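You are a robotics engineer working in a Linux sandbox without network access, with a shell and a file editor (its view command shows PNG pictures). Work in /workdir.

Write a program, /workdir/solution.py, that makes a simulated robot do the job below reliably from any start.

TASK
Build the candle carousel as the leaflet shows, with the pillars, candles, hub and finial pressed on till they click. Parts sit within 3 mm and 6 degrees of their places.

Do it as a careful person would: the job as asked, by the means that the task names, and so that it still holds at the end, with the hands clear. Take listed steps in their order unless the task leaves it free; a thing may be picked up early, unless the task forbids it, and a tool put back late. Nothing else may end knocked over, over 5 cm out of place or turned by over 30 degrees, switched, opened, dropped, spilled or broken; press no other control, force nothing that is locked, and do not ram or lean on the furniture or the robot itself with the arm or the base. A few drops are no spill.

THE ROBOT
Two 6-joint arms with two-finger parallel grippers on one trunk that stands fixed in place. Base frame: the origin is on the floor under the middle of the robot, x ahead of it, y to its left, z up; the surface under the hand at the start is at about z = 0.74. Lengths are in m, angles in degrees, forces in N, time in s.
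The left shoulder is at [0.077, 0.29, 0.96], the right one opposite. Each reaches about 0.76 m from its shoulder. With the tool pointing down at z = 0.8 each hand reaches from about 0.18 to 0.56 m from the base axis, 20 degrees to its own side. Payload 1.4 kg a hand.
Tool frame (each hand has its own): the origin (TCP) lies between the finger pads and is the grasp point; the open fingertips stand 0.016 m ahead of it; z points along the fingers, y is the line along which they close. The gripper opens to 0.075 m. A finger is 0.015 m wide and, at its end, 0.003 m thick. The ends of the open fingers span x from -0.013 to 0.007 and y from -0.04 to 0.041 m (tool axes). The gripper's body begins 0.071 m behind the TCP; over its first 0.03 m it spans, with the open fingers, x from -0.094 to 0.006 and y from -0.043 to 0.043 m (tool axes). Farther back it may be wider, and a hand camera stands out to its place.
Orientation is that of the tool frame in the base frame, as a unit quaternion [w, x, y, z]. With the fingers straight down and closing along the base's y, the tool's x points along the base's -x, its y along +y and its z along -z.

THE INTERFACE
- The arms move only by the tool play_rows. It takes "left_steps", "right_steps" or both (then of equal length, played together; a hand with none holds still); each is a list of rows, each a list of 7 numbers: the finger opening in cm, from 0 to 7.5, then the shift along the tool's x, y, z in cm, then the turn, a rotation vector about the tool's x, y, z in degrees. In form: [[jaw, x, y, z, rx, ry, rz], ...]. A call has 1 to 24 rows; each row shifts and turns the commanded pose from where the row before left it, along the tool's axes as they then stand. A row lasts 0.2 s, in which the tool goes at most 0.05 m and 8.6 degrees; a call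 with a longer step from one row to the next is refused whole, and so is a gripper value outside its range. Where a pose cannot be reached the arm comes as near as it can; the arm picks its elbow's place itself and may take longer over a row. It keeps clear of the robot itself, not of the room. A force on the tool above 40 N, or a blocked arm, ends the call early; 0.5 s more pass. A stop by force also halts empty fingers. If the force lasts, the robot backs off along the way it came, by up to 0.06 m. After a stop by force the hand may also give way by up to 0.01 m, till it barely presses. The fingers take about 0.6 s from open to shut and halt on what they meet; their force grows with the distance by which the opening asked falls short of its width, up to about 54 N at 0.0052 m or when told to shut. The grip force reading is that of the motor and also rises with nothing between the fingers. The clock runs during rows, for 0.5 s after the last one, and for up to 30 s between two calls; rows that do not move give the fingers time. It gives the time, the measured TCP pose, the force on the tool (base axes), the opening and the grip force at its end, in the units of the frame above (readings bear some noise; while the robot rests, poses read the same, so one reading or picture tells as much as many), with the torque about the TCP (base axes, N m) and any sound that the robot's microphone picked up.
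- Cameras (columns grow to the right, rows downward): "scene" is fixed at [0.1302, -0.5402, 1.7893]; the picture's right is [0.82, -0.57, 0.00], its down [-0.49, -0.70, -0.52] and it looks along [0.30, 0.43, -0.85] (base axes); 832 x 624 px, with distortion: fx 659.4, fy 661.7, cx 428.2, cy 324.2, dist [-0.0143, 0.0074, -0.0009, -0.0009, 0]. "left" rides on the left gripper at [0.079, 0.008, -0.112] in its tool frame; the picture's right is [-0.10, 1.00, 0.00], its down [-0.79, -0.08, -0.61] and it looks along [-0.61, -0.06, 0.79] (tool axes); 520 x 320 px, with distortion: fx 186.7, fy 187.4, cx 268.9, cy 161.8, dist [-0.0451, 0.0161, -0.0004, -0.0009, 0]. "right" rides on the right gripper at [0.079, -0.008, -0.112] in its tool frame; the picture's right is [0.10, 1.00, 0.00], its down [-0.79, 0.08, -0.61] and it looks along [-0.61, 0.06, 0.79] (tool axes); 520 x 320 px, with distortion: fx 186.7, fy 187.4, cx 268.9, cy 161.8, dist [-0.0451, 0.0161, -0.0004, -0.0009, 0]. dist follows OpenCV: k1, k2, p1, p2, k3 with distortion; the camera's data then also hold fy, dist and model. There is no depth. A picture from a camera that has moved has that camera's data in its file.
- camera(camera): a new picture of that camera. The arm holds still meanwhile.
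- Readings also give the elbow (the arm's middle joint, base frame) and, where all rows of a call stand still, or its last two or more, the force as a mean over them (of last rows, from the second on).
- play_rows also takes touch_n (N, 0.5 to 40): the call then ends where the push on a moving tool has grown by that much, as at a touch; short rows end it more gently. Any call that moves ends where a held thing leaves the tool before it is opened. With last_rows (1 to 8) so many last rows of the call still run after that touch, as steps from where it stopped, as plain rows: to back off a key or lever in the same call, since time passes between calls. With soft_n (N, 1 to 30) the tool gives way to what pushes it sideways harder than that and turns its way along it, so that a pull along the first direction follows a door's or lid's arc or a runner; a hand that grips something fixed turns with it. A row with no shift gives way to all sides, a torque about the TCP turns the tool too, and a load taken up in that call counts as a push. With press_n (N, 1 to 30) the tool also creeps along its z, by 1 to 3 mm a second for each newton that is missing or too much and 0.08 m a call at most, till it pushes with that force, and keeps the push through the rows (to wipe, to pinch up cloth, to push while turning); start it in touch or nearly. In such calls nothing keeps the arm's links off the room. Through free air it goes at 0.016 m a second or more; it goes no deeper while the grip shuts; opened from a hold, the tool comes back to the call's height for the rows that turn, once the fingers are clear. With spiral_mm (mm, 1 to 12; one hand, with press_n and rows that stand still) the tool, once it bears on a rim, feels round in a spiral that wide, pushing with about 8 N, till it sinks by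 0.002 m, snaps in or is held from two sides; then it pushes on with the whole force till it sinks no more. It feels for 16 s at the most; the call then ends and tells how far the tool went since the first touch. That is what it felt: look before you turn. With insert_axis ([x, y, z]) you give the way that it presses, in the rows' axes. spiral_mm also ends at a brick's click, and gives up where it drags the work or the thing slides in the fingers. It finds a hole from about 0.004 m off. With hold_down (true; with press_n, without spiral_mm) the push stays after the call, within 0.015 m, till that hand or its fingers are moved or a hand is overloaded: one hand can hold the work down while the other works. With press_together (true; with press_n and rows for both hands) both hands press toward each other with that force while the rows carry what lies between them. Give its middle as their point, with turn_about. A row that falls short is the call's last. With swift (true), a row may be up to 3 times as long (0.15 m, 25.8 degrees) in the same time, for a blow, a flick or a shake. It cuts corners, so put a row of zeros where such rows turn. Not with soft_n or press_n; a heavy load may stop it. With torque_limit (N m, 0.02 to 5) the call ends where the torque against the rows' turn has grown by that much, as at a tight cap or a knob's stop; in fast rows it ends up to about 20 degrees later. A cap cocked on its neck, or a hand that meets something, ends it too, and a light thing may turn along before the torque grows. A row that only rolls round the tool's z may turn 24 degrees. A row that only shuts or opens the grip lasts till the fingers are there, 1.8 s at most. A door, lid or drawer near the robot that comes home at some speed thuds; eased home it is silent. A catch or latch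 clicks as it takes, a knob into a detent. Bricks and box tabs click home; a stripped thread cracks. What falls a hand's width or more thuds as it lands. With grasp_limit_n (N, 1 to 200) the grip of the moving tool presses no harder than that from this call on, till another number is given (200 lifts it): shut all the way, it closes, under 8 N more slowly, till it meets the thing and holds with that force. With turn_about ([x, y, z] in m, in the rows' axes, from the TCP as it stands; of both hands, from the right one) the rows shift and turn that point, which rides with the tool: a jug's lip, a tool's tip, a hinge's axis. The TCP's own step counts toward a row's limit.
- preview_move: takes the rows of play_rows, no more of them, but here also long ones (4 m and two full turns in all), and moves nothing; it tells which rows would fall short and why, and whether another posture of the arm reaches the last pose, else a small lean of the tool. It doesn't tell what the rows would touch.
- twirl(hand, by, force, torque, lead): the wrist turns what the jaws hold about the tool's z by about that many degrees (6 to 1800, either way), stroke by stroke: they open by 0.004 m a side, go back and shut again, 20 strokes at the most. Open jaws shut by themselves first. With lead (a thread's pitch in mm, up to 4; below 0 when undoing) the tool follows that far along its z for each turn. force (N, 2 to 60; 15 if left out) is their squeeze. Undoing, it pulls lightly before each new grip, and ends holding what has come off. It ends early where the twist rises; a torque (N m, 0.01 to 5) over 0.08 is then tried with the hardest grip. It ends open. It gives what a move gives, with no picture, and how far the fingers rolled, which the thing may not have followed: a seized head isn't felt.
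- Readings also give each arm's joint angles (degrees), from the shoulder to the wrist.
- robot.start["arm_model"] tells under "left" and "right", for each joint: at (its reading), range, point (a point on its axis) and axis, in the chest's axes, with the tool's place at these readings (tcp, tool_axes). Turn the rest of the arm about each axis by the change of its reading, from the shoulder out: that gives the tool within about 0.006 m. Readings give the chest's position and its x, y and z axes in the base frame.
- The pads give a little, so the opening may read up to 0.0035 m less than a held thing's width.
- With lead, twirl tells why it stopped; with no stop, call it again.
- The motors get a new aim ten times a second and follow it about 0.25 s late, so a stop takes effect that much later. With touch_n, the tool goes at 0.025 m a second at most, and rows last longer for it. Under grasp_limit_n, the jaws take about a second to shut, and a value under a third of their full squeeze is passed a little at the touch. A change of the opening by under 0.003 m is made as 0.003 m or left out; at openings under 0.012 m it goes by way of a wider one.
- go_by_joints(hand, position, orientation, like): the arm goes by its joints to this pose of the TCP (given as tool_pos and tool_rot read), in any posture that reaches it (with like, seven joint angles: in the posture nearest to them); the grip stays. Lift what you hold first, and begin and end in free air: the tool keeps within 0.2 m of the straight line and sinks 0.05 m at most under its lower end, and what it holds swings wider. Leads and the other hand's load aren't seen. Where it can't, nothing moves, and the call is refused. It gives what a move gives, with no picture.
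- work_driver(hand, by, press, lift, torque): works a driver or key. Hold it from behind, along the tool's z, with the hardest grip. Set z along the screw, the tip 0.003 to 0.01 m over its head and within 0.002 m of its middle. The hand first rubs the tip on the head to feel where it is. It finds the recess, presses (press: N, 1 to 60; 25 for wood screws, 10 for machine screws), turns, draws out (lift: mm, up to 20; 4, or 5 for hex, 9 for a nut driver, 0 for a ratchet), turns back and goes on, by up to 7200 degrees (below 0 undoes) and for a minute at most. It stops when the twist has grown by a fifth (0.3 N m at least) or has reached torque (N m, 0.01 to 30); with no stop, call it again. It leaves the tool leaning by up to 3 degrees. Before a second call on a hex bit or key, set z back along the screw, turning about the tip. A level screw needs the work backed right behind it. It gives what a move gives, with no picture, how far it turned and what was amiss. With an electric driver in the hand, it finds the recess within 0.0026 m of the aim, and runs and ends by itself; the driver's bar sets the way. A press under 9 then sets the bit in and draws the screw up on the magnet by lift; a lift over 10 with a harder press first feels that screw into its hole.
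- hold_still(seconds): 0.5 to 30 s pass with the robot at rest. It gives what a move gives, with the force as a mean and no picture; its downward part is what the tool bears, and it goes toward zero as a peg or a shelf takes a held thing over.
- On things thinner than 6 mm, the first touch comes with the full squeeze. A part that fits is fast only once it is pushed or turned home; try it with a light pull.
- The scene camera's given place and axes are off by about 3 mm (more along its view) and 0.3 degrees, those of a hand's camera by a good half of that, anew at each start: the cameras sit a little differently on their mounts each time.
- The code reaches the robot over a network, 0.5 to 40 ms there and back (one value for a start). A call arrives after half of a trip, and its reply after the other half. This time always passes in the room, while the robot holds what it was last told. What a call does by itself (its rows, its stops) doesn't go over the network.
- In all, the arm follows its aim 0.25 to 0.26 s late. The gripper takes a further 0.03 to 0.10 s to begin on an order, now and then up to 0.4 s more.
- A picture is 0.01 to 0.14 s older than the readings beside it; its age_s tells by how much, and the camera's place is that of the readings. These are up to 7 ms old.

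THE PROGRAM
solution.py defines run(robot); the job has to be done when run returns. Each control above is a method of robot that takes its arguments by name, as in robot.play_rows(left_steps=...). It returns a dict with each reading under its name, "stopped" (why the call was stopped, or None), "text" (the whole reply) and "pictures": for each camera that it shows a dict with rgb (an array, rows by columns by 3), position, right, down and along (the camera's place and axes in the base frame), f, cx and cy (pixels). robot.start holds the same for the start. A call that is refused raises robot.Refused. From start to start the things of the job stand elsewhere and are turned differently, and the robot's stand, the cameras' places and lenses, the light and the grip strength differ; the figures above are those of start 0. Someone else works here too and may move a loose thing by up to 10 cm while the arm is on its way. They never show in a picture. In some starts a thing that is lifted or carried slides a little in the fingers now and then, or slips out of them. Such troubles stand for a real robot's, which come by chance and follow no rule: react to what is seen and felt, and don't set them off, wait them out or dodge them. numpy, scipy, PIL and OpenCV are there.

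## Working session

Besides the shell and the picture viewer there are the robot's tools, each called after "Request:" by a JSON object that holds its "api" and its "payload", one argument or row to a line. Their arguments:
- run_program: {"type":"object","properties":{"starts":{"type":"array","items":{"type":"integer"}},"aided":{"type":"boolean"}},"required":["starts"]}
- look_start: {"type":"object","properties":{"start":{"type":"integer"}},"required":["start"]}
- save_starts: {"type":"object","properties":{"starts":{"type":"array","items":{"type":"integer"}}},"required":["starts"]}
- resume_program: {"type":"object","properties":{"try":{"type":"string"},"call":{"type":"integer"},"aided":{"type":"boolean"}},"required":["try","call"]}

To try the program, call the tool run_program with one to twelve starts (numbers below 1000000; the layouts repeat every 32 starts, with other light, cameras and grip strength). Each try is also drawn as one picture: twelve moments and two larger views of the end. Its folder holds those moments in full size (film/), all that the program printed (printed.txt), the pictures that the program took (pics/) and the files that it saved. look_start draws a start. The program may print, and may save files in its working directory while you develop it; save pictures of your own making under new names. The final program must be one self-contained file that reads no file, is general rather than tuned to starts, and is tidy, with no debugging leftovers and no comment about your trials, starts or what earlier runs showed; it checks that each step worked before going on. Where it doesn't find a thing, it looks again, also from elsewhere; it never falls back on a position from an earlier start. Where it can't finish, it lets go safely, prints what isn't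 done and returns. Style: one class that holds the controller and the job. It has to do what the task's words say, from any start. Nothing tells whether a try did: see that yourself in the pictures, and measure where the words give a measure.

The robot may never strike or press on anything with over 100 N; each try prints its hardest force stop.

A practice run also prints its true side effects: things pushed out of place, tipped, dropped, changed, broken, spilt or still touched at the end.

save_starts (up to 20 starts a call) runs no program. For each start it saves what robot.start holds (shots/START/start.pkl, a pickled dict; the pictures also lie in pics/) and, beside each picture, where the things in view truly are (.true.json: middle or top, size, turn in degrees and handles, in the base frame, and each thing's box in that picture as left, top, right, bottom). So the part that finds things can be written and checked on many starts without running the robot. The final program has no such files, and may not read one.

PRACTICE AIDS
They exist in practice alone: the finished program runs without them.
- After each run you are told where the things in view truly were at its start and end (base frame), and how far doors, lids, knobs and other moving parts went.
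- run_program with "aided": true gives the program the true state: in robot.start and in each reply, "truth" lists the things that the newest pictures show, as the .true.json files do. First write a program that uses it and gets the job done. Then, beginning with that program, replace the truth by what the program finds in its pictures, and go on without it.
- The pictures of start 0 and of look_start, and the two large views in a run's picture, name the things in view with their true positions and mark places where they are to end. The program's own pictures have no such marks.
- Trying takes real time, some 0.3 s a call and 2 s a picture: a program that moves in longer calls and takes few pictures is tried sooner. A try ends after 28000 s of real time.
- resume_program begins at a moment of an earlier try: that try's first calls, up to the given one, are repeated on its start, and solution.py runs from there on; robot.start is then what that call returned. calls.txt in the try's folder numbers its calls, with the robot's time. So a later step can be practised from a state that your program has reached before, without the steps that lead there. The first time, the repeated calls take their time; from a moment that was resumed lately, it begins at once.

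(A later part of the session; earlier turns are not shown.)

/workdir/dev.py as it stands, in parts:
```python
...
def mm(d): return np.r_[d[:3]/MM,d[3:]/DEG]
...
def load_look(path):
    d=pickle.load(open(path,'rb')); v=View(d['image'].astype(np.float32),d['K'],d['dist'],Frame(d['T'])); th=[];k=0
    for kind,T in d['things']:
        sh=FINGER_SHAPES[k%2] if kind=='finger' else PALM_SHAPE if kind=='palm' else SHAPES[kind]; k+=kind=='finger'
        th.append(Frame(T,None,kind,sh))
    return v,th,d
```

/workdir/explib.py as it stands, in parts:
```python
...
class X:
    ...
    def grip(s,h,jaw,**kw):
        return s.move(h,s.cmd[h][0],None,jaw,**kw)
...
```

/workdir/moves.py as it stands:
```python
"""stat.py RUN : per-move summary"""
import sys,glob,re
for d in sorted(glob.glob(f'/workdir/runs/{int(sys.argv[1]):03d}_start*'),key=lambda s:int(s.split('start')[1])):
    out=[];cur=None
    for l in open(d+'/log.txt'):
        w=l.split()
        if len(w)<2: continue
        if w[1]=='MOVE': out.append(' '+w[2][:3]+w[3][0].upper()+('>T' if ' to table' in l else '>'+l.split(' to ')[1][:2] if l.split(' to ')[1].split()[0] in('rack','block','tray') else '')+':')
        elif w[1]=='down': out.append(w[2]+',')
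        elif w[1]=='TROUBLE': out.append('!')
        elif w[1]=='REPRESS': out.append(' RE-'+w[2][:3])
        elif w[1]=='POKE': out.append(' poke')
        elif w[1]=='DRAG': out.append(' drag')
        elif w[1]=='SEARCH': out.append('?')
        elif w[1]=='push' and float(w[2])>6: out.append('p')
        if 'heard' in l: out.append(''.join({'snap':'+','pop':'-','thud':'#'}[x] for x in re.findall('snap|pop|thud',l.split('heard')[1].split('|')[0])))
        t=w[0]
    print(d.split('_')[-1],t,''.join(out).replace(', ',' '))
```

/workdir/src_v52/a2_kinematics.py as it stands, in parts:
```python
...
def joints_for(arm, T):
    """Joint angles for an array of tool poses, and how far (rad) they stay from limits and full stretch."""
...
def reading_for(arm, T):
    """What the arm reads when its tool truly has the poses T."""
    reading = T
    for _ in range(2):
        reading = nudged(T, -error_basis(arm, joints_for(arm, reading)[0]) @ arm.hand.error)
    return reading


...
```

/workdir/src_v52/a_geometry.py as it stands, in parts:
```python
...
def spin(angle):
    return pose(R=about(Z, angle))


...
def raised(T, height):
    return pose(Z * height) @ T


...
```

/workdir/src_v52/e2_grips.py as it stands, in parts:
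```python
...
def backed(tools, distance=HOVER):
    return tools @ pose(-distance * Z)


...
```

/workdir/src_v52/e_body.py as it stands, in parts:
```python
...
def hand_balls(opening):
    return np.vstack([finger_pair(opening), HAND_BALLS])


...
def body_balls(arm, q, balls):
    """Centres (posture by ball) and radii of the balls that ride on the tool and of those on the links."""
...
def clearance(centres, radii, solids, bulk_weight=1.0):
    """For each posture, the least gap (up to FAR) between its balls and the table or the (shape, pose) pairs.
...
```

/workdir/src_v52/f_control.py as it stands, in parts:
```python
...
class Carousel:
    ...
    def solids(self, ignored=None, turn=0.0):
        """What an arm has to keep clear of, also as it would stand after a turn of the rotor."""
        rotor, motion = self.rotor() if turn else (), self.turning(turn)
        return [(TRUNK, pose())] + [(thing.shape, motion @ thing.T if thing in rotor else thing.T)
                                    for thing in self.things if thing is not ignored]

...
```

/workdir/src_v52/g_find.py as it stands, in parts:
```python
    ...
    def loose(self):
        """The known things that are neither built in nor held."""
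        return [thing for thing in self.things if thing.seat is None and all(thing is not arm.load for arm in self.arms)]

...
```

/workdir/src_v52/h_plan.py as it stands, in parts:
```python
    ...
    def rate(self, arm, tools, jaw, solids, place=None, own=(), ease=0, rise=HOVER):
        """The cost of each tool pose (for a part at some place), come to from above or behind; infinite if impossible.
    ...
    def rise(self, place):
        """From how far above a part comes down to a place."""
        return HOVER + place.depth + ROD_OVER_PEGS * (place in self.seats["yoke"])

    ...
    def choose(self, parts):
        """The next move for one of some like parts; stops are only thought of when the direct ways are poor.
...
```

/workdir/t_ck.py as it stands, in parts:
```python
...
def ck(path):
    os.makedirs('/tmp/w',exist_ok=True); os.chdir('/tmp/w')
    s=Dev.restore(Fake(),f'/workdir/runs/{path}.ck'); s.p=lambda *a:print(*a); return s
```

```bash
cd /workdir; python3 moves.py 52 | cut -c1-700; cat lg.sh
```

```text
start66 [1517]  finL>T: turR:12 treR:11 treR:9 treL:14 pilL:20,p+p pilL:11,p+p pilR:17,p+p canL:9,+p canR:15,+p canL:11,10,10,11,9,8,11,13,12,13,10,12,!12,11,11,12,11,13,13,+p yokR:14,--++11 hubL:9,pp+p vanL:6 poke vanL:13 poke RE-van vanL:10 vanL:10,6 RE-van vanL:13 poke poke vanL:8,11,11,9,8,7,7 finL>T: finL:11,9,11,13,12,8,11,+p
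start67 [1993] ? turR:14 treL:10 treR:9 poke treR:17,8 pilR:16,+p pilR:12,13,15,p+p pilR:10,+p canR:10,+p canL:11,11,+p canR:17,+p yokR:12,18,-+-16,+20,-15,+--+16,21,20,-21 RE-pilpp RE-pil+p RE-pil+p hubR:7,--p+p RE-pil+p RE-pil+p vanL:9 vanL>T: poke vanL>T:! vanL>T: vanL:12,10 vanL>T: poke vanL:12,13,14,11 vanL>T:13,12,12,10,13,13,! vanL>T: poke vanL:9,8,9,12 poke poke poke vanR:12 vanL>T:! vanL>T:! vanL>T: vanL>T: vanL:12,--13 RE-pil+p RE-pilpp RE-pil+p finL:17,+p
start68 [1631]  vanL>T:! vanL>T:! vanL>T: turR:15 treR:14 treL:10 poke poke treL:10 pilR:14,+p pilL:16,p+p pilR:11,p+p canR:15,+p canL:16,+p canR:13,13,13,+p yokR:6,---16,++ RE-pilpp RE-pil+p hubL:12,pp+p vanL:15,---15 RE-pil+p RE-pil+p RE-pil+p poke vanL:11 vanL:8 poke vanL:6 poke poke vanL: vanL: vanL: vanL: vanL: vanL: vanL: vanL:12,8 vanL:11 poke poke poke vanL:13 finR:9,+p
start69 [1395]  vanL>T: turR:!???????? turR:! turR:!????????? turR:! turR:11,18 treR:11 treR:15,12 treR:13,10 pilL:15,+p pilR:! pilR:15,p+p pilL:14,p+p canR:12,+p canL:14,+p canR:11,+p yokR:13,-+12 hubR:! hubR:13,pp+p vanL:! vanL:13 vanL:8 vanL:10 vanL:8,13 vanL>T: poke vanL:10 vanL>T: vanL>T: vanL:10,6 finR:13,15,+p
start70 [1167]  finR>T: vanL>T: vanL>T: turR:14,11,17 treR:16 treR:11 treL:10 pilL:13,11,p+p pilL:12,p+p pilL:13,p+p canR:12,14,16,13,13,+p canL:12,+p canR:14,+p yokR:9,--++13 hubL:10,pp+p vanL:10 poke poke vanL:11 vanL:11 vanL:12 vanL:11 vanL:15 finR:11,p+p
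start71 [1190]  finR>T: turR:8,8 treL:11 treR:16,13 treL:12,11 pilL:12,p+p pilR:14,p+p pilR:10,+p canR:12,+p canL:8,+p canR:11,+p yokR:8,11 hubL:11,pp+p vanL:11 vanR:10,8 vanL:10,9 poke vanL:10,11 poke vanL:12,8 poke poke poke vanL:7 finR:11,p+p
start73 [1160]  turR:! turR:12 treR:7 treR:16 poke treR:16 pilR:15,10,p+p pilL:11,+p pilR:16,p+p canL:10,+p canR:15,+p canR:15,+p yokR:7,9 hubL:10,pp+p vanL:13 vanL:10 vanL>T: poke vanL:10,12,?! vanL:8,?!?! vanL>T:! poke?! vanL>T:! vanL>T:!?! vanL>T:! vanL:!?!?!
start75 [1222] ? turR:10 treR:10 treR:! treL:10 treR:10 pilL:11,+p pilL:16,p+p pilR:18,p+p canR:16,+p canL:15,+p canR:12,+p yokR:10,--++17 hubR:14,p+p vanL:12 poke vanL:11,12,12,9 poke vanL:13 poke vanL:17,15 poke vanL:8,10,8,9 vanL>T: poke vanL:10,7 finL>T: finL:9,+p
start76 [1213]  turR:19 treR:6 treL:8 poke poke treR:9 pilL:7,+p pilR:9,p+p pilL:12,p+p canL:18,16,+p canR:13,+p canL:16,20,p+p yokR:11,--++8 hubL:11,pp+p vanL:11 vanL:! vanL:12 vanL:10 poke vanL:9,9,9,9 vanL:7 poke vanL:14,12,9,9,12,7,9 finR:12,+p
start77 [1131]  finR>T: turR:11 treL:9 treR:10 treR:11 pilL:13,14,12,13,+p pilL:14,pp+p pilR:11,p+p canR:10,+p canL:9,+p canL:18,+p yokR:10,-+10 hubL:14,pp+p vanL:14 vanL:12 poke vanL:11 vanL:8 vanL:15 vanL>T: poke vanL:9 finR:10,p+p
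start78 [1152]  turR:18 treR:14 poke treR:11,7 treR:10 pilR:10,+p pilR:11,13,11,+p pilR:15,p+p canL:8,+p canR:13,+p canR:12,+p yokR:! yokR:7,15 hubR:13,pp+p vanL:11 vanL:9 poke vanL:9 poke vanL:14 vanL>T:14,12 vanL:14 vanL>T: poke vanL:11 finL:13,p+p
start79 [1303]  vanR>T: turR:10,14 treR:13 treR:8 poke treR:13 pilR:15,p+p pilR:9,+p pilR:13,p+p canR:12,+p canR:12,10,15,+p canR:12,+p yokR:10,11 hubR:9,pp+p vanL:15,11,12 vanL:15 vanR:12 vanL:9 poke vanL: vanL:10,9,11,8,28,9,13 poke poke vanL: vanL:11 finR>T:!! finR:12,+p
#!/bin/bash
# lg.sh RUN[.START] pattern [from] [count] [width]
r=${1%%.*}; s='*'; [[ $1 == *.* ]] && s=${1##*.}
f=$(ls -d /workdir/runs/$(printf %03d $r)_start$s | head -1)/log.txt
grep -n -E "$2" $f | sed 's/  */ /g; s/\[ /[/g' | tail -n +${3:-1} | head -${4:-60} | cut -c1-${5:-170}
```

```bash
cd /workdir; ./lg.sh 52.68 'MOVE vane|TROUBLE|shut|SIGHT vane|RELEASED vane' 1 40 230
```

```text
11:[0] SIGHT vane 1.27 new [391.1 298.3 764.3] True 
12:[0] SIGHT vane 1.27 new [391.2 223.4 764.3] True 
13:[0] SIGHT vane 1.29 new [719.7 342.7 751.6] False 
14:[0] SIGHT vane 1.28 new [676.7 120.3 752.1] False 
15:[0] SIGHT vane 1.08 new [324.3 447. 750.4] False 
16:[0] SIGHT vane 0.89 new [426. 385.3 752.6] False 
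46:[66] MOVE vane left cost 8.8 from [676.4 120. 752.7] to table [353. 520.7 752.3] grip [7. 0. 5.4] [0.6 0.7 -0.4] askew turns 0.026 [-0.3 0.7 0.7]
55:[100] shut 8.9 0.0 [-2.9 0.7 -2.1]
59:[106] TROUBLE the jaws do not seem to hold the vane
64:[106] SIGHT vane 0.99 new [660.4 124.4 751.8] False 
67:[106] SIGHT vane 1.01 was 0.30 [631. 106.1 752.8] False [-28.5 -17.7 0.9]
68:[106] MOVE vane left cost 6.3 from [629.4 104.5 752.8] to table [382.7 521.8 752.3] grip [7. 0. 5.4] [0.7 0.4 -0.6] askew turns 0.045 [-0. 0.9 0.5]
72:[125] SIGHT vane 1.08 was 0.15 [612.8 87.8 752. ] False [-15.5 -14.4 -2.1]
74:[125] TROUBLE the vane lies otherwise than expected
80:[125] MOVE vane left cost 8.7 from [614.2 85.9 751. ] to table [529.1 538.5 752.3] grip [8. 0. 5.4] [0.8 0. -0.6] [0. 1. 0.]
87:[145] SIGHT vane 1.04 was 0.83 [610.8 89.5 752.9] False [-3.3 3.3 1.8]
91:[154] shut 9.2 9.8 [-1. -0.1 -1.2]
99:[168] RELEASED vane 0.58/72 [1.5 -3.9 -2.4] tilt 0.7
101:[168] SIGHT vane 0.82 was 0.58 [533.3 537.6 752.3] False [-0.6 -0.9 0.4]
115:[193] shut 14.3 14.2 [1. -0.1 -0.6]
144:[235] shut 24.3 24.0 [1. 0.2 0.2]
170:[284] shut 20.5 22.0 [1.2 0.1 0. ]
208:[354] shut 24.3 24.0 [0.1 0.2 -1.3]
233:[398] shut 15.7 15.8 [-0. 0.6 -1.2]
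263:[455] shut 15.7 15.8 [0.9 -0.2 0.6]
289:[510] shut 15.7 15.8 [0.7 -0.3 -0.5]
315:[556] shut 12.7 13.8 [-0.2 0.2 -1.1]
341:[608] shut 12.7 13.8 [1.5 -0.2 0.9]
367:[663] shut 12.7 13.8 [1.5 0.6 0.5]
403:[734] shut 25.9 27.4 [1. 0.5 0.9]
450:[822] shut 54.8 56.0 [-0.7 0.2 0.1]
471:[857] MOVE vane left cost -0.3 from [390.9 299.5 765.4] to hub [524.8 7.4 960.5] grip [24. 0. 5.4] [0.8 0. -0.6] [0. 1. 0.]
474:[862] SIGHT vane 0.79 was 0.85 [391.4 300.1 764.4] True [0.4 0.5 -0.7]
478:[867] shut 8.9 9.8 [-0.1 0.3 0.1]
497:[911] RELEASED vane 0.63/44 [0.4 0.1 0.6] tilt 2.0
539:[987] MOVE vane left cost -0.2 from [391.2 224.4 765.2] to hub [515.7 0.1 960.1] grip [24. 0. 5.4] [0.8 0. -0.6] [0. 1. 0.]
543:[998] SIGHT vane 0.78 was 0.77 [391.6 225.1 764.2] True [0.4 0.6 -0.8]
544:[998] SIGHT vane 0.92 was 0.56 [746.3 350.8 750.5] False [26.5 7.2 -1.3]
548:[1004] shut 9.2 9.8 [0.2 -0.3 -0. ]
555:[1017] SIGHT vane 1.28 was 0.00 [719.7 343.5 751.9] False [-24.3 -5.9 1. ]
```

```bash
cd /workdir; ./lg.sh 52.68 '.' 690 75 250
```

```text
725:[1301] LOOK 222 scene moved [0. -0. 0. 0. 0. 0.] 2.47s tree 0.48/16
726:[1301] LOOK 223 scene moved [0. -0. 0. 0. 0. 0.] 1.56s tree 0.50/16
727:[1301] MOVE vane left cost 4.2 from [610.8 235.9 751.8] to hub [526.6 8.2 959.7] grip [24. 0. 5.4] [0.6 0.2 -0.7] askew turns [0. 1. 0.3]
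728:[1312] LOOK 224 left moved [0.3 0.5 0.5 0. -0. 0.1] 1.04s 
729:[1312] DOUBT vane 0.86/89 0.87 0.93 [610.9 235.9 751.8]
730:[1312] SIGHT vane 1.10 was 0.86 [611.5 236.3 751.4] False [0.6 0.4 -0.4]
731:[1312] confirm vane 0.86/89 True [0.1 -0. -0. ] [-0.1 -0.1 0.1]
732:[1314] LOOK 225 left moved [-0. -1.7 0.5 0. -0.2 -0.1] 0.69s 
733:[1314] near 0.71/72
734:[1317] gentle 9.5
735:[1319] shut 8.9 9.8 [1. -0.9 3.2]
736:[1320] LOOK 226 left moved [-0. 0.5 -0.7 0.1 0.2 0.2] 0.47s vane 0.84/54
737:[1320] load 0.84/54
738:[1324] LOOK 227 left moved [-0.1 -0.7 -0.4 0.1 0.1 -0.1] 0.60s vane 0.84/54
739:[1324] load 0.84/54
740:[1324] LOOK 228 scene moved [0. -0. 0. 0. 0. 0.] 1.82s tree 0.53/16
741:[1330] LOOK 229 left moved [0.4 1.6 0.2 -0.1 -0.1 0.1] 0.27s 
742:[1330] RELEASED vane 0.83/94 [-4.9 3.6 1.2] tilt 0.4
744:[1330] CHECKPOINT c865 call 865 real 1817 robot 648
745:[1330] STEP vane
746:[1330] LOOK 230 scene moved [0. -0. 0. 0. 0. 0.] 0.72s tree 0.49/16
747:[1330] LOOK 231 scene moved [0. -0. 0. 0. 0. 0.] 1.47s 
748:[1330] MOVE vane left cost 4.2 from [609.1 234.2 751.8] to hub [526.6 8.1 959.6] grip [24. 0. 5.4] [0.6 0.2 -0.7] askew turns [0. 1. 0.3]
749:[1341] LOOK 232 left moved [0.5 0.6 0.5 0.1 -0. 0.1] 0.30s 
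750:[1341] DOUBT vane 0.82/85 0.88 0.93 [609.1 234.2 751.9]
751:[1341] SIGHT vane 1.08 was 0.82 [608.8 233.8 752.2] False [-0.3 -0.4 0.3]
752:[1341] confirm vane 0.82/85 True [0. -0. 0.] [-0.1 0. -0. ]
753:[1343] LOOK 233 left moved [-0.1 -1.5 -0. -0. -0.1 -0.1] 0.23s 
754:[1343] near 0.73/76
755:[1349] gentle 9.5
756:[1351] shut 8.9 9.8 [-0.9 -0.4 3.9]
757:[1352] LOOK 234 left moved [0.2 1. 0.4 0.1 0. 0.3] 0.17s vane 0.86/53
758:[1352] load 0.86/53
759:[1355] LOOK 235 left moved [-0.1 -1.3 -0.3 0.1 0.1 -0.1] 0.29s vane 0.84/51
760:[1355] load 0.84/51
761:[1355] LOOK 236 scene moved [0. -0. 0. 0. 0. 0.] 0.65s tree 0.45/16
762:[1361] LOOK 237 left moved [0.4 1.2 -0.2 -0.1 -0.1 0. ] 0.23s 
763:[1361] RELEASED vane 0.87/78 [-3.4 4.3 2. ] tilt 0.6
765:[1361] CHECKPOINT c890 call 890 real 1840 robot 664
766:[1361] STEP vane
767:[1361] LOOK 238 scene moved [0. -0. 0. 0. 0. 0.] 0.60s tree 0.50/16
768:[1361] LOOK 239 scene moved [0. -0. 0. 0. 0. 0.] 1.78s tree 0.51/16
769:[1361] MOVE vane left cost 4.1 from [609.2 236. 751.9] to hub [526.6 8. 959.6] grip [24. 0. 5.4] [0.6 0.2 -0.7] askew turns [0. 1. 0.3]
770:[1372] LOOK 240 left moved [0.4 1. 0.7 0. -0.1 0.2] 0.49s 
771:[1372] DOUBT vane 0.87/86 0.88 0.93 [609.2 236. 751.9]
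772:[1372] confirm vane 0.87/86 True [0.1 -0. -0. ] [-0.2 -0.1 0. ]
773:[1374] LOOK 241 left moved [-0.2 -1.9 -0.2 -0. -0.1 -0.1] 0.23s 
774:[1374] near 0.66/84
775:[1377] gentle 9.5
776:[1379] shut 9.2 9.8 [0.8 -0.2 2.6]
777:[1381] LOOK 242 left moved [-0. 0.3 -0.5 -0. 0.2 0. ] 0.35s vane 0.85/54
778:[1381] load 0.85/54
779:[1384] LOOK 243 left moved [-0.1 -1. -0.6 0.1 0.1 -0. ] 0.18s vane 0.85/54
780:[1384] load 0.85/54
781:[1384] LOOK 244 scene moved [0. -0. 0. 0. 0. 0.] 0.70s tree 0.46/16
782:[1390] LOOK 245 left moved [0.4 1.5 0.1 0. -0. 0. ] 0.21s 
783:[1390] RELEASED vane 0.87/89 [-2.7 2.8 1.1] tilt 0.3
785:[1390] CHECKPOINT c911 call 911 real 1864 robot 681
786:[1390] STEP vane
787:[1390] LOOK 246 scene moved [0. -0. 0. 0. 0. 0.] 0.60s tree 0.48/16
788:[1390] LOOK 247 scene moved [0. -0. 0. 0. 0. 0.] 0.50s tree 0.51/16
789:[1390] MOVE vane left cost 4.0 from [611.1 235.7 751.8] to hub [526.5 8. 959.6] grip [24. 0. 5.4] [0.6 0.2 -0.7] askew turns [0. 1. 0.3]
790:[1400] LOOK 248 left moved [0.2 1. 0.2 0. -0. 0.2] 0.30s 
791:[1400] DOUBT vane 0.83/86 0.88 0.93 [611.2 235.7 751.9]
792:[1400] SIGHT vane 1.11 was 0.83 [611.4 235.9 751.8] False [0.2 0.2 -0. ]
793:[1400] confirm vane 0.83/86 True [0.1 0. 0. ] [-0.2 -0.1 0. ]
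794:[1403] LOOK 249 left moved [0.1 -1.7 0.4 -0. -0.2 -0.1] 0.26s 
795:[1403] near 0.69/76
796:[1406] gentle 9.2
797:[1408] shut 9.2 9.8 [-0.9 -0. 0.8]
798:[1410] LOOK 250 left moved [-0.2 0.3 -0.7 -0. 0.1 -0.1] 0.16s vane 0.71/47
799:[1410] load 0.71/47
800:[1414] LOOK 251 left moved [-0.1 -0.4 0.8 0. -0.1 -0.2] 0.34s vane 0.78/47
801:[1414] load 0.78/47
802:[1414] LOOK 252 scene moved [0. -0. 0. 0. 0. 0.] 0.68s tree 0.48/16
```

```bash
cd /workdir; cat t_ck.py; cat src/e2_grips.py
```

```text
"""load a checkpoint offline: from t_ck import *; s=ck('043_start9/c893')"""
from dev import *
class Fake:
    start=None; Refused=Exception
def ck(path):
    os.makedirs('/tmp/w',exist_ok=True); os.chdir('/tmp/w')
    s=Dev.restore(Fake(),f'/workdir/runs/{path}.ck'); s.p=lambda *a:print(*a); return s
from e_body import *
# ---------------------------------------------------------------- ways to hold the parts, and their places

PITCHES = np.arange(-130, 131, 10) * DEG
JAW_PLAY, PAD_GIVE = 14 * MM, 1.3 * MM
SQUARE = 10.3 * MM     # the widest reading of jaws that hold a vane's bar by its faces
HOVER, GENTLE = 40 * MM, 10
ROD_TOP, ROD_OVER_PEGS, YOKE_TOP = 197 * MM * Z, 45 * MM, 157 * MM
KEYED = {kind: SYMMETRY[kind] for kind in ("vane", "yoke")}     # the other parts fit however they are spun


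@dataclass(eq=False)
class Grip:
    """The tool's pose in the part's frame, the point between the pads, the part's width there, and a penalty.

    Jaws that shut a little askew on a part turn it, so that the grip becomes another. More askew they hold a
    bar by its edges, which only serves to move it about on the table. A pinch has an opening but no known width.
    """
    hold: np.ndarray
    point: np.ndarray
    width: float
    cost: float
    askew: bool = False
    becomes: "Grip" = None
    opening: float = None


def grips_at(point, width, depth, cost=0.0, heading=0.0, roll=0.0):
    """Grips at all pitches on a point (mm) that lies `depth` ahead of the TCP."""
    point = np.array(point) * MM
    holds = pose(point, about(X, roll) @ hand_axes(heading, PITCHES)) @ pose((2 * MM, 0, -depth * MM))
    return [Grip(hold, point, width * MM, cost, roll != 0) for hold in holds]


def vane_grips():
    grips = []
    for heading in (0, math.pi):
        for x, depth, cost in ((8, 9, 0), (8, 12, 0.3), (24, 9, 0.3), (24, 12, 0.6), (34, 13, 1.5)):
            square = grips_at((x, 0, 5.4), 9.8, depth, cost, heading)[6:21]
            grips += square
            for side in (-1, 1) if depth > 9 else ():
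                rolling = grips_at((x, 0, 5.4), 9.8, depth, cost + 0.8, heading, side * 15 * DEG)[6:21]
                grips += [replace(grip, becomes=other) for grip, other in zip(rolling, square)]
                grips += grips_at((x, 0, 5.4), 13.8, depth, cost + 0.8, heading, side * 30 * DEG)[6:21]
    return grips


def yoke_grips():
    grips = [grip for heading in ALL_ROUND[:8] for grip in grips_at((0, 0, 19), 27.4, 9, 0, heading)]
    grips += [grip for turn in (-90, 90) for grip in grips_at((0, 45, 7), 29.6, 11, 0.8, turn * DEG)]
    return grips + [grip for heading in ALL_ROUND for grip in grips_at((0, 73, 6), 28, 12, 3, heading)[7:20]]


GRIPS = {
    "turntable": grips_at((0, 0, 100), 14.2, 3) + grips_at((0, 0, 123), 16.2, 3, 0.1) + grips_at((0, 0, 165), 7.4, 3, 0.6),
    "tree": grips_at((0, 0, 24), 24, 7) + grips_at((0, 0, 37), 22, 7, 0.3) + grips_at((0, 0, 22), 24, 11.5, 0.6),
    "pillar": grips_at((0, 0, 85), 15.8, 3) + grips_at((0, 0, 110), 16.5, 3, 0.3) + grips_at((0, 0, 78), 16.4, 12, 1),
    "candle": grips_at((0, 0, 45), 13.8, 3) + grips_at((0, 0, 57), 13.8, 6, 0.3) + grips_at((0, 0, 45), 13.8, 13, 1),
    "yoke": yoke_grips(),
    "hub": grips_at((0, 0, 20), 56, 7),
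    "vane": vane_grips(),
    "finial": grips_at((0, 0, 21), 18.6, 7) + grips_at((0, 0, 21), 18.6, 10.5, 0.2) + grips_at((0, 0, 20), 18.6, 13, 0.8),
}
JAWS = {kind: min(max(grip.width for grip in grips if not grip.askew) + JAW_PLAY, 0.075) for kind, grips in GRIPS.items()}


@functools.cache
def grip_table(kind):
    """For each grip on a kind of part: its penalty, and the index of the grip that it becomes."""
    index = {grip: k for k, grip in enumerate(GRIPS[kind])}
    return np.array([grip.cost for grip in index]), np.array([index[grip.becomes or grip] for grip in index])


def long_axis(kind, T):
    return T[:3, 0 if kind == "vane" else 2]


def pinch(part, tool, point, opening):
    """The grip of a tool astride a point of a part. Shutting, the jaws turn a lying part square to themselves."""
    across, hold = np.cross(Z, long_axis(part.kind, part.T)), inv(part.T) @ tool
    turn = wrap(math.atan2(tool[1, 1], tool[0, 1]) - math.atan2(across[1], across[0]), math.pi) * (across @ across > 0.5)
    turned = pose(apply(part.T, point)) @ spin(turn) @ pose(R=part.T[:3, :3]) @ pose(-point)
    return Grip(hold, point, None, 0, True, Grip(inv(turned) @ tool, point, None, 0), opening)


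def backed(tools, distance=HOVER):
    return tools @ pose(-distance * Z)


@dataclass(eq=False)
class Place:
    """A pose for a part on a host (or on the table), reached `depth` below its first touch and with some force."""
    host: Frame
    at: np.ndarray
    depth: float = 0
    force: float = 1

    @property
    def clicks(self):
        return self.force > 6

    @property
    def forces(self):
        """With which a part is pressed here, one after the other."""
        return self.force + 4 * np.arange(4 if self.clicks else int(self.force > 0))

    @property
    def T(self):
        return self.at if self.host is None else self.host.T @ self.at

    def height(self, part):
        return (inv(self.T) @ part.T)[2, 3]


def spots(places, z):
    return [pose(np.array([*place, z]) * MM) for place in places]


# In the leaflet's order: what bears each kind of part, where, how deep it goes in, and how hard it is pushed.
SEATS = {"turntable": ("base", spots([(0, 0)], 4.3), 20 * MM, 2),
         "tree": ("turntable", list(spin(THIRDS) @ spots(TREE_SPOTS[:1], 24.2)), 8.3 * MM, 1),
         "pillar": ("base", spots(PILLAR_SPOTS, 6.6), 8.8 * MM, 13),
         "candle": ("base", spots(CUP_SPOTS, 19), 12 * MM, 16),
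         "yoke": ("base", spots([(0, 0)], 147.3), 9.8 * MM, 0),
         "hub": ("turntable", spots([(0, 0)], 186.5), 11.8 * MM, 15),
         "vane": ("hub", list(spin(SIXTHS) @ spots([(18.9, 0)], 29.2)), 12 * MM, 2.5),
         "finial": ("hub", spots([(0, 0)], 29.2), 11.5 * MM, 14)}
SUNK, PROUD = 4.5 * MM, 2.2 * MM     # how deep a part is surely in its hole, and how high surely not home
# In pressings that a part which has clicked is taken to have had; pillars come loose soonest.
TRUST = {"pillar": 0.1, "candle": 4.5, "hub": 3.5, "finial": 3.5}
POKED = {"tree": "tree", "vane": "vane", "finial": "vane"}     # by what the rotor is turned for each kind of part
# In the host's frame: the radius and height at which a fingertip pokes, and its lead at the start and at the touch.
POKES = {"tree": (38 * MM, 37 * MM, 55 * DEG, 28 * DEG), "vane": (50 * MM, 27 * MM, 28 * DEG, 11 * DEG)}
# Points at which the parts can be pinched, in mm, and how much it matters there that the jaws come square.
HANDLES = {"vane": [(7, 0, 5.4, 14), (22, 0, 5.4, 4), (66, 0, 5.4, 10)], "hub": [(0, 0, 20, 4)],
           "yoke": [(*polar(73, a + 90 * DEG, 5), 4) for a in THIRDS], "turntable": [(0, 0, 100, 4), (0, 0, 170, 4)],
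           "tree": [(0, 0, 15, 8), (0, 0, 30, 4), (0, 0, 45, 14)], "pillar": [(0, 0, z, 4) for z in (25, 75, 125)],
           "candle": [(0, 0, 20, 4), (0, 0, 50, 4)], "finial": [(0, 0, 7, 12), (0, 0, 20, 5)]}
OUTLINE = make_shape(lathe([(0, 115), (92, 106), (92, 88), (172, 88), (172, 28), (214, 28), (214, 130), (240, 130)], DARK), [], 20)
SOCKET_DEPTHS = {"pillar": 8.5 * MM, "tree": 8.6 * MM, "candle": 13 * MM, "turntable": 23 * MM, "vane": 12 * MM}
# Roll and pitch in which a part can be set down on the table, with a penalty.
STANDS = {"turntable": [(0, 25, 3)], "tree": [(0, 97.5, 1)], "pillar": [(0, 90, 3)], "candle": [(0, 0, 1), (0, 90, 3)],
          "yoke": [(0, 0, 0)], "hub": [(0, 0, 0)], "vane": [(-30, 8, 0)], "finial": [(0, 0, 1), (0, 85, 1)]}

TIPS = {"vane": -12 * MM * Z}
SEARCH = [polar(1.1 * MM * math.sqrt(k), 2.4 * k) for k in (0, 0, *range(2, 18))]
IN_HAND = np.array([1 * MM, 0.4 * MM, 1 * MM, 1 * DEG, 2.5 * DEG, 1 * DEG])
SLIDE = np.array([9 * MM, 0, 9 * MM, 0, 20 * DEG, 0])
GUIDED = spread(0.2, 0.1, 0.1, 3)      # the turntable's play under the yoke
FIRM = spread(0.2, 0.15, 0.1, 0.3)
PLAY = {"base": spread(0.7, 0, 0, 0.4), "turntable": spread(0.2, 1.5, 0.1, 3), "tree": spread(0.3, 1.5, 0.1, 1),
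        "yoke": spread(0.5, 0.3, 0.3, 0.4), "vane": spread(0.3, 1.5, 0.2, 2), "candle": spread(0.2, 0.5, 0.1, 1),
        "finial": spread(0.2, 1, 0.1, 1)} | dict.fromkeys(("tray", "rack", "block"), spread(2, 0, 0, 1.5))

# Tool poses in which the shut fingertips' lowest point, or a point just within the pads' lower rim, lies at the origin.
AXES = (hand_axes(ALL_ROUND[:, None, None], PITCHES[9:22, None]) @ about(Z, np.arange(-3, 4) * 30 * DEG)).reshape(-1, 3, 3)
FLAT_AXES = (hand_axes(np.arange(72)[:, None, None] * 5 * DEG, np.array([[80], [85], [90]]) * DEG)
             @ about(Z, np.array([-105, -90, -75, 75, 90, 105]) * DEG)).reshape(-1, 3, 3)
TIP_BALLS = finger_pair(0)[finger_pair(0)[:, 2] > 14 * MM, :3]
TOUCHES = np.array([pose(2 * MM * Z - min(TIP_BALLS @ R.T, key=lambda centre: centre[2]), R) for R in (*AXES, *FLAT_AXES)])
UPWARD = unit(AXES[:, 2] * (1, 0, 1))
PINCHES = np.array([pose(np.zeros(3), AXES) @ pose(((1.3, 0, -16) + UPWARD * (5 - depth, 0, -depth)) * MM) for depth in (7, 3.5)])
```

```bash
cd /workdir; cat dev.py; cat show.py | head -40
```

```text
"""development helpers: logging subclass, overlays"""
import sys,os,time,pickle; sys.path.insert(0,'/workdir')
from job import *
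np.set_printoptions(precision=1,suppress=True,linewidth=190)
def draw(view,things,scale=2,crop=None,only=None,col=(0,255,255)):
    im=cv2.resize(np.clip(view.image[...,::-1],0,255).astype(np.uint8),None,fx=scale,fy=scale,interpolation=cv2.INTER_CUBIC)
    eye=view.T[:3,3]; solids=[(t.shape,t.T) for t in things]
    for t,(sh,T) in zip(things,solids):
        if only is not None and t not in only: continue
        p,_=outline_points(sh,apply(inv(T),eye)); p=apply(T,p)
        uv=project(view,p); ok=in_picture(view,uv)
        if not ok.any(): continue
        p=p[ok];uv=uv[ok]
        dep=cast(solids,eye,unit(p-eye))[0]
        for u in uv[dep>np.linalg.norm(p-eye,axis=1)-1e-3]:
            x,y=np.round((u+0.5)*scale-0.5).astype(int); im[y:y+1+(scale>4),x:x+1+(scale>4)]=col
    if crop is not None:
        x,y,w=crop; pad=int(w*scale)+2
        im=cv2.copyMakeBorder(im,pad,pad,pad,pad,0); x0=int((np.clip(x,0,view.image.shape[1])-w/2)*scale)+pad;y0=int((np.clip(y,0,view.image.shape[0])-w/2)*scale)+pad
        im=im[y0:y0+int(w*scale),x0:x0+int(w*scale)]
    return im
def tile(ims,cols,out='/workdir/v/m.png'):
    h=max(i.shape[0] for i in ims);w=max(i.shape[1] for i in ims);rows=(len(ims)+cols-1)//cols
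    M=np.zeros((rows*h,cols*w,3),np.uint8)
    for k,i in enumerate(ims): M[k//cols*h:k//cols*h+i.shape[0],k%cols*w:k%cols*w+i.shape[1]]=i
    cv2.imwrite(out,M)
def extra(r):
    std=('t:','left_','right_','chest','left joints','right joints')
    return ' | '.join(l for l in r['text'].split('\n') if l and not l.startswith(std) and (not l.startswith('stops so') or r['stopped']))
def mm(d): return np.r_[d[:3]/MM,d[3:]/DEG]
class Counted:
    def __init__(s,r): s.r=r; s.calls=0; s.start=r.start; s.Refused=r.Refused; s.spent=0
    def __getattr__(s,n):
        f=getattr(s.r,n)
        def g(*a,**k):
            s.calls+=1; t=time.time()
            try:
                s.last=f(*a,**k); return s.last
            finally: s.spent+=time.time()-t
        return g
class _P(pickle.Pickler):
    def persistent_id(s,o):
        if isinstance(o,Shape):
            for k,v in _shapes().items():
                if v is o: return k
class _U(pickle.Unpickler):
    def persistent_load(s,k): return _shapes()[k]
def _shapes(): return {**SHAPES,'f0':FINGER_SHAPES[0],'f1':FINGER_SHAPES[1],'palm':PALM_SHAPE}
class Halt(Exception): pass
MAXTROUBLE,MAXREAL,STOPAT=36,3600,()
class Dev(Carousel):
    def checkpoint(s,name):
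        d={k:v for k,v in s.__dict__.items() if k not in('robot','f','last','survey','tried')}; d['tried']=[]; d['calls']=s.robot.calls
        _P(open(f'{name}.ck','wb')).dump(d); s.p('CHECKPOINT',name,'call',s.robot.calls,'real %.0f robot %.0f'%(time.time()-s.t0,s.robot.spent))
    @classmethod
    def restore(c,robot,path):
        s=c.__new__(c); s.__dict__.update(_U(open(path,'rb')).load()); s.robot=Counted(robot); s.robot.calls=s.calls; s.troubles=0; s.__dict__.setdefault('setbacks',0)
        if 'pressings' not in s.__dict__:
            s.pressings={t:(.1 if t.kind=='pillar' else 1.5) for t in s.kit if t.seat}
            for k,(h,ps,dp,f) in SEATS.items():
                for p,at in zip(s.seats[k],ps): p.at,p.depth,p.force=at,dp,f; p.__dict__.pop('clicks',None)
        s.__dict__.setdefault('snaps',s.__dict__.get('clicks',0)); s.__dict__.setdefault('pops',0); s.__dict__.setdefault('served',set()); s.__dict__.setdefault('patience',15)
        for a in s.arms: a.force=np.zeros(3)
        for k,v in dict(restless=set(),homes=set(),attempt=pose(),failures=[]).items(): s.__dict__.setdefault(k,v)
        for k,(h,ps,dp,f) in SEATS.items():
            for p,at in zip(s.seats[k],ps): p.at,p.depth,p.force=at,dp,f
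        s.f=open('log.txt','w'); s.t0=time.time(); os.makedirs('looks',exist_ok=True)
        seen=set()
        def walk(o):
            if id(o) in seen: return
            seen.add(id(o))
            if isinstance(o,Frame) and len(o.rows): o.error=s.state[o.rows[0]:o.rows[-1]+1]
            if isinstance(o,(list,tuple,set)): [walk(x) for x in o]
            elif isinstance(o,dict): [walk(x) for x in list(o.values())+list(o)]
            elif hasattr(o,'__dataclass_fields__') and not isinstance(o,Shape): [walk(x) for x in vars(o).values()]
        walk([v for k,v in s.__dict__.items() if k not in('robot','f')])
        if int(os.path.basename(os.path.dirname(path))[:3])<27:
            for a in s.arms:
                for j in ((0,5) if a.name=='left' else (4,)):
                    k=a.hand.rows[j]; s.state[k]*=-1; s.covariance[k]*=-1; s.covariance[:,k]*=-1
                a.hand.basis=error_basis(a,a.joints)
        return s
    verbose=True
    def __init__(s,robot):
        s.f=open('log.txt','w'); s.n=0; s.t0=time.time(); s.t=0; os.makedirs('looks',exist_ok=True)
        super().__init__(Counted(robot))
    def note(s,*a):
        if a[0]=='STEP':
            s.f.write('\n'); s.checkpoint('c%d'%s.robot.calls); s.tried=[]
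        s.p('  ',*a)
        s.troubles=getattr(s,'troubles',0)+(a[0] in('TROUBLE','REPRESS'))
        if s.troubles>MAXTROUBLE or time.time()-s.t0>MAXREAL or a[0]=='STEP' and a[1] in STOPAT or os.path.exists('/workdir/STOP'): raise Halt(a)
    def p(s,*a): print(f'[{s.t:.0f}]',*a,file=s.f,flush=True)
    def play(s,arm,targets,**o):
        try: ok=super().play(arm,targets,**o); r=s.robot.last
        except Trouble:
            r=s.robot.last; s.p('HELD UP',r['stopped'],extra(r),arm.hand.T[:3,3]/MM,r[arm.name+'_ft_force']); raise
        s.t=r['t']; s.last=r
        pickle.dump((arm.name,arm.foot,arm.command,arm.hand.anchor,arm.hand.T,r[arm.name+'_ft_force'],r[arm.name+'_ft_torque'],r['t'],bool(o)),open('plays.pkl','ab'))
        if s.verbose or extra(r): s.p(' play',arm.name[0],len(targets),o or '','at',arm.hand.T[:3,3]/MM,'w',round(arm.opening/MM,1),extra(r)[:200])
        return ok
    def picture(s,arm=None):
        v=super().picture(arm); s.n+=1; v.cache['n']=s.n; return v
    def snap(s,v,tag=''):
        th=s.things+s.robot_parts
        pickle.dump(dict(image=np.clip(v.image,0,255).astype(np.uint8),K=v.K,dist=v.dist,T=v.T,tag=tag,things=[(t.kind,t.T) for t in th],hands=[a.hand.T for a in s.arms]),open(f'looks/{v.cache["n"]:03d}.pkl','wb'))
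    def align(s,v):
        arm=next((a for a in s.arms if a.camera is v.camera),None); before=arm.hand.T if arm else s.scene.T; t=time.time()
        super().align(v); f=v.cache['found']
        s.p('LOOK',v.cache['n'],arm.name if arm else 'scene','moved',mm(gap(before,arm.hand.T if arm else s.scene.T)),'%.2fs'%(time.time()-t),' '.join('%s %.2f/%d'%(o.thing.kind[:4],*agreement([o])) for o in f if len(o.points)>15 and (agreement([o])[0]<.55 or arm and o.thing is arm.load)))
        s.snap(v); return v
def load_look(path):
    d=pickle.load(open(path,'rb')); v=View(d['image'].astype(np.float32),d['K'],d['dist'],Frame(d['T'])); th=[];k=0
    for kind,T in d['things']:
        sh=FINGER_SHAPES[k%2] if kind=='finger' else PALM_SHAPE if kind=='palm' else SHAPES[kind]; k+=kind=='finger'
        th.append(Frame(T,None,kind,sh))
    return v,th,d
"""show.py run cols scale n[:kind[:width]] ... -> v/m.png (suffix r on n = raw)"""
from dev import *
import glob
_r=(sys.argv[1]+'.*').split('.'); run=glob.glob(f'/workdir/runs/{int(_r[0]):03d}_start{_r[1]}')[0]; cols=int(sys.argv[2]); sc=float(sys.argv[3]); ims=[]
for a in sys.argv[4:]:
    a=a.split(':'); raw=a[0].endswith('r'); v,th,d=load_look(f'{run}/looks/{int(a[0].rstrip("r")):03d}.pkl'); crop=None
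    if len(a)>1:
        if a[1]=='tcp': p=min((H[:3,3] for H in d['hands']),key=lambda p:np.linalg.norm(project(v,p)-v.K[:2,2])+1000*np.linalg.norm(p-v.T[:3,3]))
        elif a[1] in 'LR': p=d['hands']['LR'.index(a[1])][:3,3]
        else:
            k=a[1].rstrip('0123456789'); t=[t for t in th if t.kind==k][int(a[1][len(k):] or 0)]; p=apply(t.T,t.shape.centre)
        crop=(*project(v,p),int(a[2]) if len(a)>2 else 120)
    im=draw(v,th,sc,crop,only=[] if raw else None); cv2.putText(im,a[0],(3,14),0,.5,(255,255,255)); ims.append(im)
tile(ims,cols)
```

```bash
cd /workdir; export OMP_NUM_THREADS=1; cat > /tmp/a.py <<'E'
import sys; sys.path.insert(0,'/workdir')
from t_ck import *
s=ck('052_start68/c865')
parts=[t for t in s.loose() if t.kind=='vane']
m=s.choose(parts); print(m.cost,m.turn,m.grip.point,m.grip.becomes is not None)
arm=m.arm; part=m.part
for n in (235,243,251):
    v,th,d=load_look(f'/workdir/runs/052_start68/looks/{n:03d}.pkl')
    H=d['hands'][0]; V=min((t for t in th if t.kind=='vane'),key=lambda t:np.linalg.norm(t.T[:3,3]-H[:3,3]))
    loc=inv(H)@V.T; print(n,'sq',np.degrees(np.arccos(abs(loc[1,1]))), mm(gap(inv(m.grip.becomes.hold),loc)))
    print(s.rate(arm,(m.place.T@spin(KEYED['vane'])@inv(loc)),9*MM+JAW_PLAY,s.solids(part),m.place,ease=1), s.rate(arm,(m.place.T@spin(KEYED['vane'])@m.grip.becomes.hold),JAWS['vane'],s.solids(part),m.place))
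E
python3 /tmp/a.py
```

```text
4.108528210479784 0.0 [0. 0. 0.] True
235 sq 0.540915142245529 [ 1.1  0.3 -0.2  0.4 -1.7  0.3]
[inf] [1.9]
243 sq 0.7370796031630455 [ 1.  -0.  -0.9  0.7 -0.8 -0.2]
[inf] [1.9]
251 sq 0.8211068565332742 [-2.8  0.3 -2.8 -0.2 -1.3  0.8]
[inf] [1.9]
```

```bash
cd /workdir; export OMP_NUM_THREADS=1; cat >> /tmp/a.py <<'E'
for name,tool in (('nom',m.place.T@m.grip.becomes.hold),('act',m.place.T@inv(loc))):
    both=np.stack([tool,backed(tool),raised(tool,s.rise(m.place))])
    q,sl=joints_for(arm,both); print(name,q/DEG,sl/DEG, joints_for(arm,reading_for(arm,both))[1]/DEG)
    for jaw in (23*MM,23.8*MM):
        for k in range(3):
            c,r=body_balls(arm,q[k:k+1],hand_balls(jaw))
            print(jaw,k,[(i,round(float(clearance(c,r,[so],0.5)[0]/MM),1)) for i,so in enumerate(s.solids(part)) if clearance(c,r,[so],0.5)[0]<8*MM])
print(s.setbacks,len(s.failures))
E
python3 /tmp/a.py; cat src/e_body.py | sed -n 60,146p
```

```text
4.108528210479784 0.0 [0. 0. 0.] True
235 sq 0.540915142245529 [ 1.1  0.3 -0.2  0.4 -1.7  0.3]
[inf] [1.9]
243 sq 0.7370796031630455 [ 1.  -0.  -0.9  0.7 -0.8 -0.2]
[inf] [1.9]
251 sq 0.8211068565332742 [-2.8  0.3 -2.8 -0.2 -1.3  0.8]
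[inf] [1.9]
nom [[32.4 41.5 55.9 42.9 92.2  2.8]
 [32.6 34.9 59.8 45.7 92.3  2.9]
 [32.4 47.  34.  59.3 92.2  2.8]] [15.1 17.   4.1] [14.6 16.4  2.7]
0.023 0 [(18, 7.1), (21, 7.8)]
0.023 1 []
0.023 2 []
0.0238 0 [(18, 7.1), (21, 7.6)]
0.0238 1 []
0.0238 2 []
act [[32.2 43.  53.7 45.  91.9  3.5]
 [32.4 36.5 57.3 47.8 92.   3.6]
 [32.2 49.6 29.4 62.5 91.9  3.5]] [13.9 15.8  1.8] [13.4 15.2 -0.1]
0.023 0 [(18, 6.4), (20, 6.1), (21, 7.4)]
0.023 1 []
0.023 2 []
0.0238 0 [(18, 6.4), (20, 6.2), (21, 7.5)]
0.0238 1 []
0.0238 2 []
0 2
    riding = balls[:, :3] @ T[:, :3, :3].transpose(0, 2, 1) + T[:, None, :3, 3]
    return (np.concatenate([riding, np.stack([p for p, _ in links], 1)], 1),
            np.r_[balls[:, 3], [r * MM for _, r in links]])


def distance(shape, points):
    """How far points in its own frame lie outside a shape (an underestimate near sharp corners)."""
    best = np.full(len(points), np.inf)
    radial = {}
    for x, y, z0, z1, r0, r1, material in shape.cones:
        if material != HOLE:
            if (x, y) not in radial:
                radial[x, y] = np.hypot(points[:, 0] - x, points[:, 1] - y)
            level = np.clip(points[:, 2], z0, z1)
            out, over = radial[x, y] - r0 - (r1 - r0) * (level - z0) / (z1 - z0), np.abs(points[:, 2] - level)
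            best = np.minimum(best, np.where(over > 0, np.hypot(np.maximum(out, 0), over), np.maximum(out, level - z1)))
    for planes in shape.planes[shape.hull_material != HOLE]:
        best = np.minimum(best, (points @ planes[:, :3].T + planes[:, 3]).max(1))
    return best


def clearance(centres, radii, solids, bulk_weight=1.0):
    """For each posture, the least gap (up to FAR) between its balls and the table or the (shape, pose) pairs.

    The gaps of the big balls, which model the robot roughly, may be made to count for less.
    """
    gaps = np.minimum(centres[..., 2] - TABLE_Z - radii, FAR)
    flat, radii = centres.reshape(-1, 3), np.broadcast_to(radii, gaps.shape).ravel()
    gaps, xs = gaps.ravel(), np.ascontiguousarray(flat.T)
    for shape, T in solids:
        outline = apply(T, shape.edge_points)
        low, high = outline.min(0) - FAR, outline.max(0) + FAR
        near = np.flatnonzero((xs[2] - radii < high[2]) & (np.abs(2 * xs[1] - low[1] - high[1])
                                                          < high[1] - low[1] + 2 * radii))
        near = near[np.abs(2 * xs[0, near] - low[0] - high[0]) < high[0] - low[0] + 2 * radii[near]]
        if len(near):
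            gaps[near] = np.minimum(gaps[near], distance(shape, apply(inv(T), flat[near])) - radii[near])
    gaps = np.where((radii > 15 * MM) & (gaps < FAR), bulk_weight * gaps, gaps)
    return gaps.reshape(centres.shape[:2]).min(1)


PARKED = np.array([-55, -5, 75, 65, 90, 0]) * DEG
BULK = np.array([(0, 0, -10, 50), (-45, 0, -65, 75), (-44, 0, -150, 45), (85, 0, -120, 35)]) * MM


def stride_for(room):
    return np.clip(0.008 + 0.9 * room, 0.01, 0.042)


def posture_path(arm, corners):
    """Postures along straight lines in joint space, and a length in which the tool's turn counts too."""
    q = np.vstack([corners[0]] + [np.linspace(a, b, math.ceil(np.abs((b - a) * LEVERS).sum() / 0.025) + 2)[1:]
                                  for a, b in zip(corners, corners[1:])])
    T = linkage(arm, q)[2]
    turns = np.linalg.norm(np.diff(T[:, :3, :3], axis=0), axis=(1, 2)) / math.sqrt(2)
    steps = np.maximum(np.linalg.norm(np.diff(T[:, :3, 3], axis=0), axis=1), 0.3 * turns)
    return q, np.r_[0, np.cumsum(np.maximum(steps, 0.2 * np.abs(np.diff(q, axis=0)).max(1)) + 1e-6)]


LEVERS = np.array([0.5, 0.4, 0.35, 0.2, 0.15, 0.1])


def via_postures(arm, start, goal, rng):
    """Batches of ever more roundabout choices of postures to pass between two poses."""
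    def within_reach(*tools):
        q, slack = joints_for(arm, np.array(tools))
        return [list(q)] if slack.min() > 3 * DEG else []

    def lifted(T, height, back):
        return raised(T, height) @ pose(-back * Z)

    plans = [[]]
    for top in (0, 0.87, 0.95, 1.02):
        for back in (0, 0.06):
            plans += within_reach(*(lifted(T, max(0.03, top - T[2, 3] - back), back) for T in (start, goal)))
    yield plans
    ends = joints_for(arm, np.array([start, goal]))[0]
    for _ in range(8):
        plans = []
        for _ in range(40):
            aside = [pose(polar(*rng.uniform(0, (0.14 * rng.integers(2), 6.3, 0.02)))) @ T for T in (start, goal)]
            out, back = (sum(within_reach(T) + within_reach(lifted(T, *rng.uniform(0, (0.2, 0.1)))), []) for T in aside)
            middle = ends[0] + rng.random(6) * (ends[1] - ends[0]) + rng.normal(0, 12 * DEG, 6)
            middle[1:3] += rng.random() * (PARKED[1:3] - middle[1:3])
            middle = np.clip(middle, JOINT_RANGE[:, 0] + 8 * DEG, JOINT_RANGE[:, 1] - 8 * DEG)
            plans.append(out + [middle] * rng.integers(2) + back[::-1])
        yield plans
```

```bash
cd /workdir; ./lg.sh 52.69 'MOVE|TROUBLE|shut|turntable|SEARCH|near|load' 1 70 210
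```

```text
5:[0] SIGHT turntable 0.70 new [339.3 -441.9 740. ] False 
23:[20] DOUBT turntable 0.00/48 -0.03 0.68 [339. -441.8 740. ]
44:[46] DOUBT turntable 0.45/31 0.04 0.25 [339. -441.8 740. ]
49:[57] DOUBT turntable 0.43/149 0.14 1.00 [338.4 -441.7 740.1]
51:[63] DOUBT turntable 0.00/28 0.02 0.07 [338.4 -441.7 740.1]
54:[67] STEP turntable
57:[67] DOUBT turntable 0.09/51 -0.05 0.71 [338.5 -441.7 740.1]
65:[67] DOUBT turntable 0.06/51 -0.04 0.69 [338.5 -441.8 740.1]
67:[67] MOVE vane left cost 6.8 from [640. 57.6 752.6] to table [377.7 542. 752.3] grip [8. 0. 5.4] [-0.2 0. -1. ] [-0. -1. 0.]
71:[92] near 0.83/187
72:[94] shut 9.2 9.8 [0.7 0.6 0.9]
74:[96] load 0.88/159
76:[101] load 0.94/162
79:[101] DOUBT turntable 0.06/53 -0.02 0.69 [338.5 -441.7 740.1]
85:[107] STEP turntable
88:[107] DOUBT turntable 0.05/53 -0.04 0.68 [338.5 -441.7 740.1]
92:[107] DOUBT turntable 0.08/54 -0.05 0.68 [338.6 -441.7 740.1]
94:[107] MOVE turntable right cost 0.6 from [338.6 -441.7 740.1] to base [453.6 -11.3 744.4] grip [0. 0. 100.] [-0.5 0. -0.9] [0. 1. 0.]
96:[125] DOUBT turntable 0.43/154 0.11 0.91 [338. -441.3 740.2]
98:[125] confirm turntable 0.43/154 True [-0.6 0.4 0.1] [0.2 0.1 0.9]
100:[127] near 0.41/153
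101:[129] shut 0.0 14.2 [-0.5 -0.2 0.6]
102:[131] TROUBLE the jaws missed the turntable
105:[131] STEP turntable
110:[131] SEARCH turntable [337.7 -441.2 740. ] right
112:[135] SEARCH turntable [338.6 -408.6 740. ] right
117:[135] SEARCH turntable [422.1 503.3 740. ] left
122:[141] SEARCH turntable [263.4 -403.1 740. ] right
125:[146] SEARCH turntable [327.2 -427.2 740. ] right
129:[146] SEARCH turntable [678.3 468.4 740. ] left
134:[154] SEARCH turntable [265.8 -417.8 740. ] right
137:[159] SEARCH turntable [445.6 -581.8 740. ] right
139:[159] SIGHT turntable 0.64 new [341.3 -443.2 739.8] False 
145:[159] STEP turntable
149:[159] MOVE turntable right cost 0.6 from [341.7 -442.8 739.8] to base [453.6 -11.3 744.4] grip [0. 0. 100.] [-0.5 0. -0.9] [0. 1. 0.]
151:[168] DOUBT turntable 0.20/142 0.16 0.90 [341.2 -442.4 739.7]
152:[168] confirm turntable 0.20/142 True [-0.5 0.4 -0. ] [0.6 0.7 0.3]
154:[172] near 0.19/128
155:[176] shut 0.0 14.2 [1.8 -0.2 -1. ]
156:[178] TROUBLE the jaws missed the turntable
159:[178] STEP turntable
162:[178] SIGHT turntable 0.70 new [343.3 -446.8 740.3] False 
168:[178] MOVE turntable right cost 0.6 from [343.3 -446.9 740.5] to base [453.6 -11.3 744.4] grip [0. 0. 100.] [-0.5 0. -0.9] [0. 1. 0.]
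170:[191] DOUBT turntable 0.37/156 0.14 0.92 [342.3 -447.1 744.7]
171:[191] confirm turntable 0.37/156 True [-1. -0.2 4.2] [0.1 0. 0.5]
173:[194] near 0.30/147
174:[196] shut 0.0 14.2 [-1. 1. -1.5]
175:[198] TROUBLE the jaws missed the turntable
178:[198] STEP turntable
181:[198] SEARCH turntable [342.1 -447.1 740. ] right
184:[198] SEARCH turntable [340.7 -422.4 740. ] right
187:[198] SEARCH turntable [544.8 -386.7 740. ] right
190:[198] SEARCH turntable [375.2 -452.4 740. ] right
193:[198] SEARCH turntable [325.7 -423.8 740. ] right
196:[210] SEARCH turntable [520.2 -131.3 740. ] right
201:[210] SEARCH turntable [347.7 -400.8 740. ] right
203:[214] SEARCH turntable [366.1 -480.4 740. ] right
207:[214] SEARCH turntable [635.7 -460.2 740. ] right
209:[214] SIGHT turntable 0.74 new [348.3 -447.7 738.3] False 
214:[214] STEP turntable
219:[214] MOVE turntable right cost 0.6 from [350.1 -447. 737.1] to base [453.7 -11.3 744.3] grip [0. 0. 100.] [-0.5 0. -0.9] [0. 1. 0.]
221:[229] DOUBT turntable 0.29/173 0.15 0.88 [347. -446.9 751.6]
222:[229] confirm turntable 0.29/173 True [-3.1 0.1 14.5] [2.2 0.7 0.2]
224:[232] DOUBT turntable 0.31/160 0.13 0.91 [346.9 -446.8 751.6]
225:[232] confirm turntable 0.31/160 True [-0.1 0.1 -0. ] [-0.1 0. 0.4]
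227:[237] near 0.30/157
228:[239] shut 0.0 14.2 [-1.1 -0.8 -0.4]
229:[241] TROUBLE the jaws missed the turntable
232:[241] STEP turntable
235:[241] SIGHT turntable 0.98 new [330.9 -440.5 737.6] False 
```

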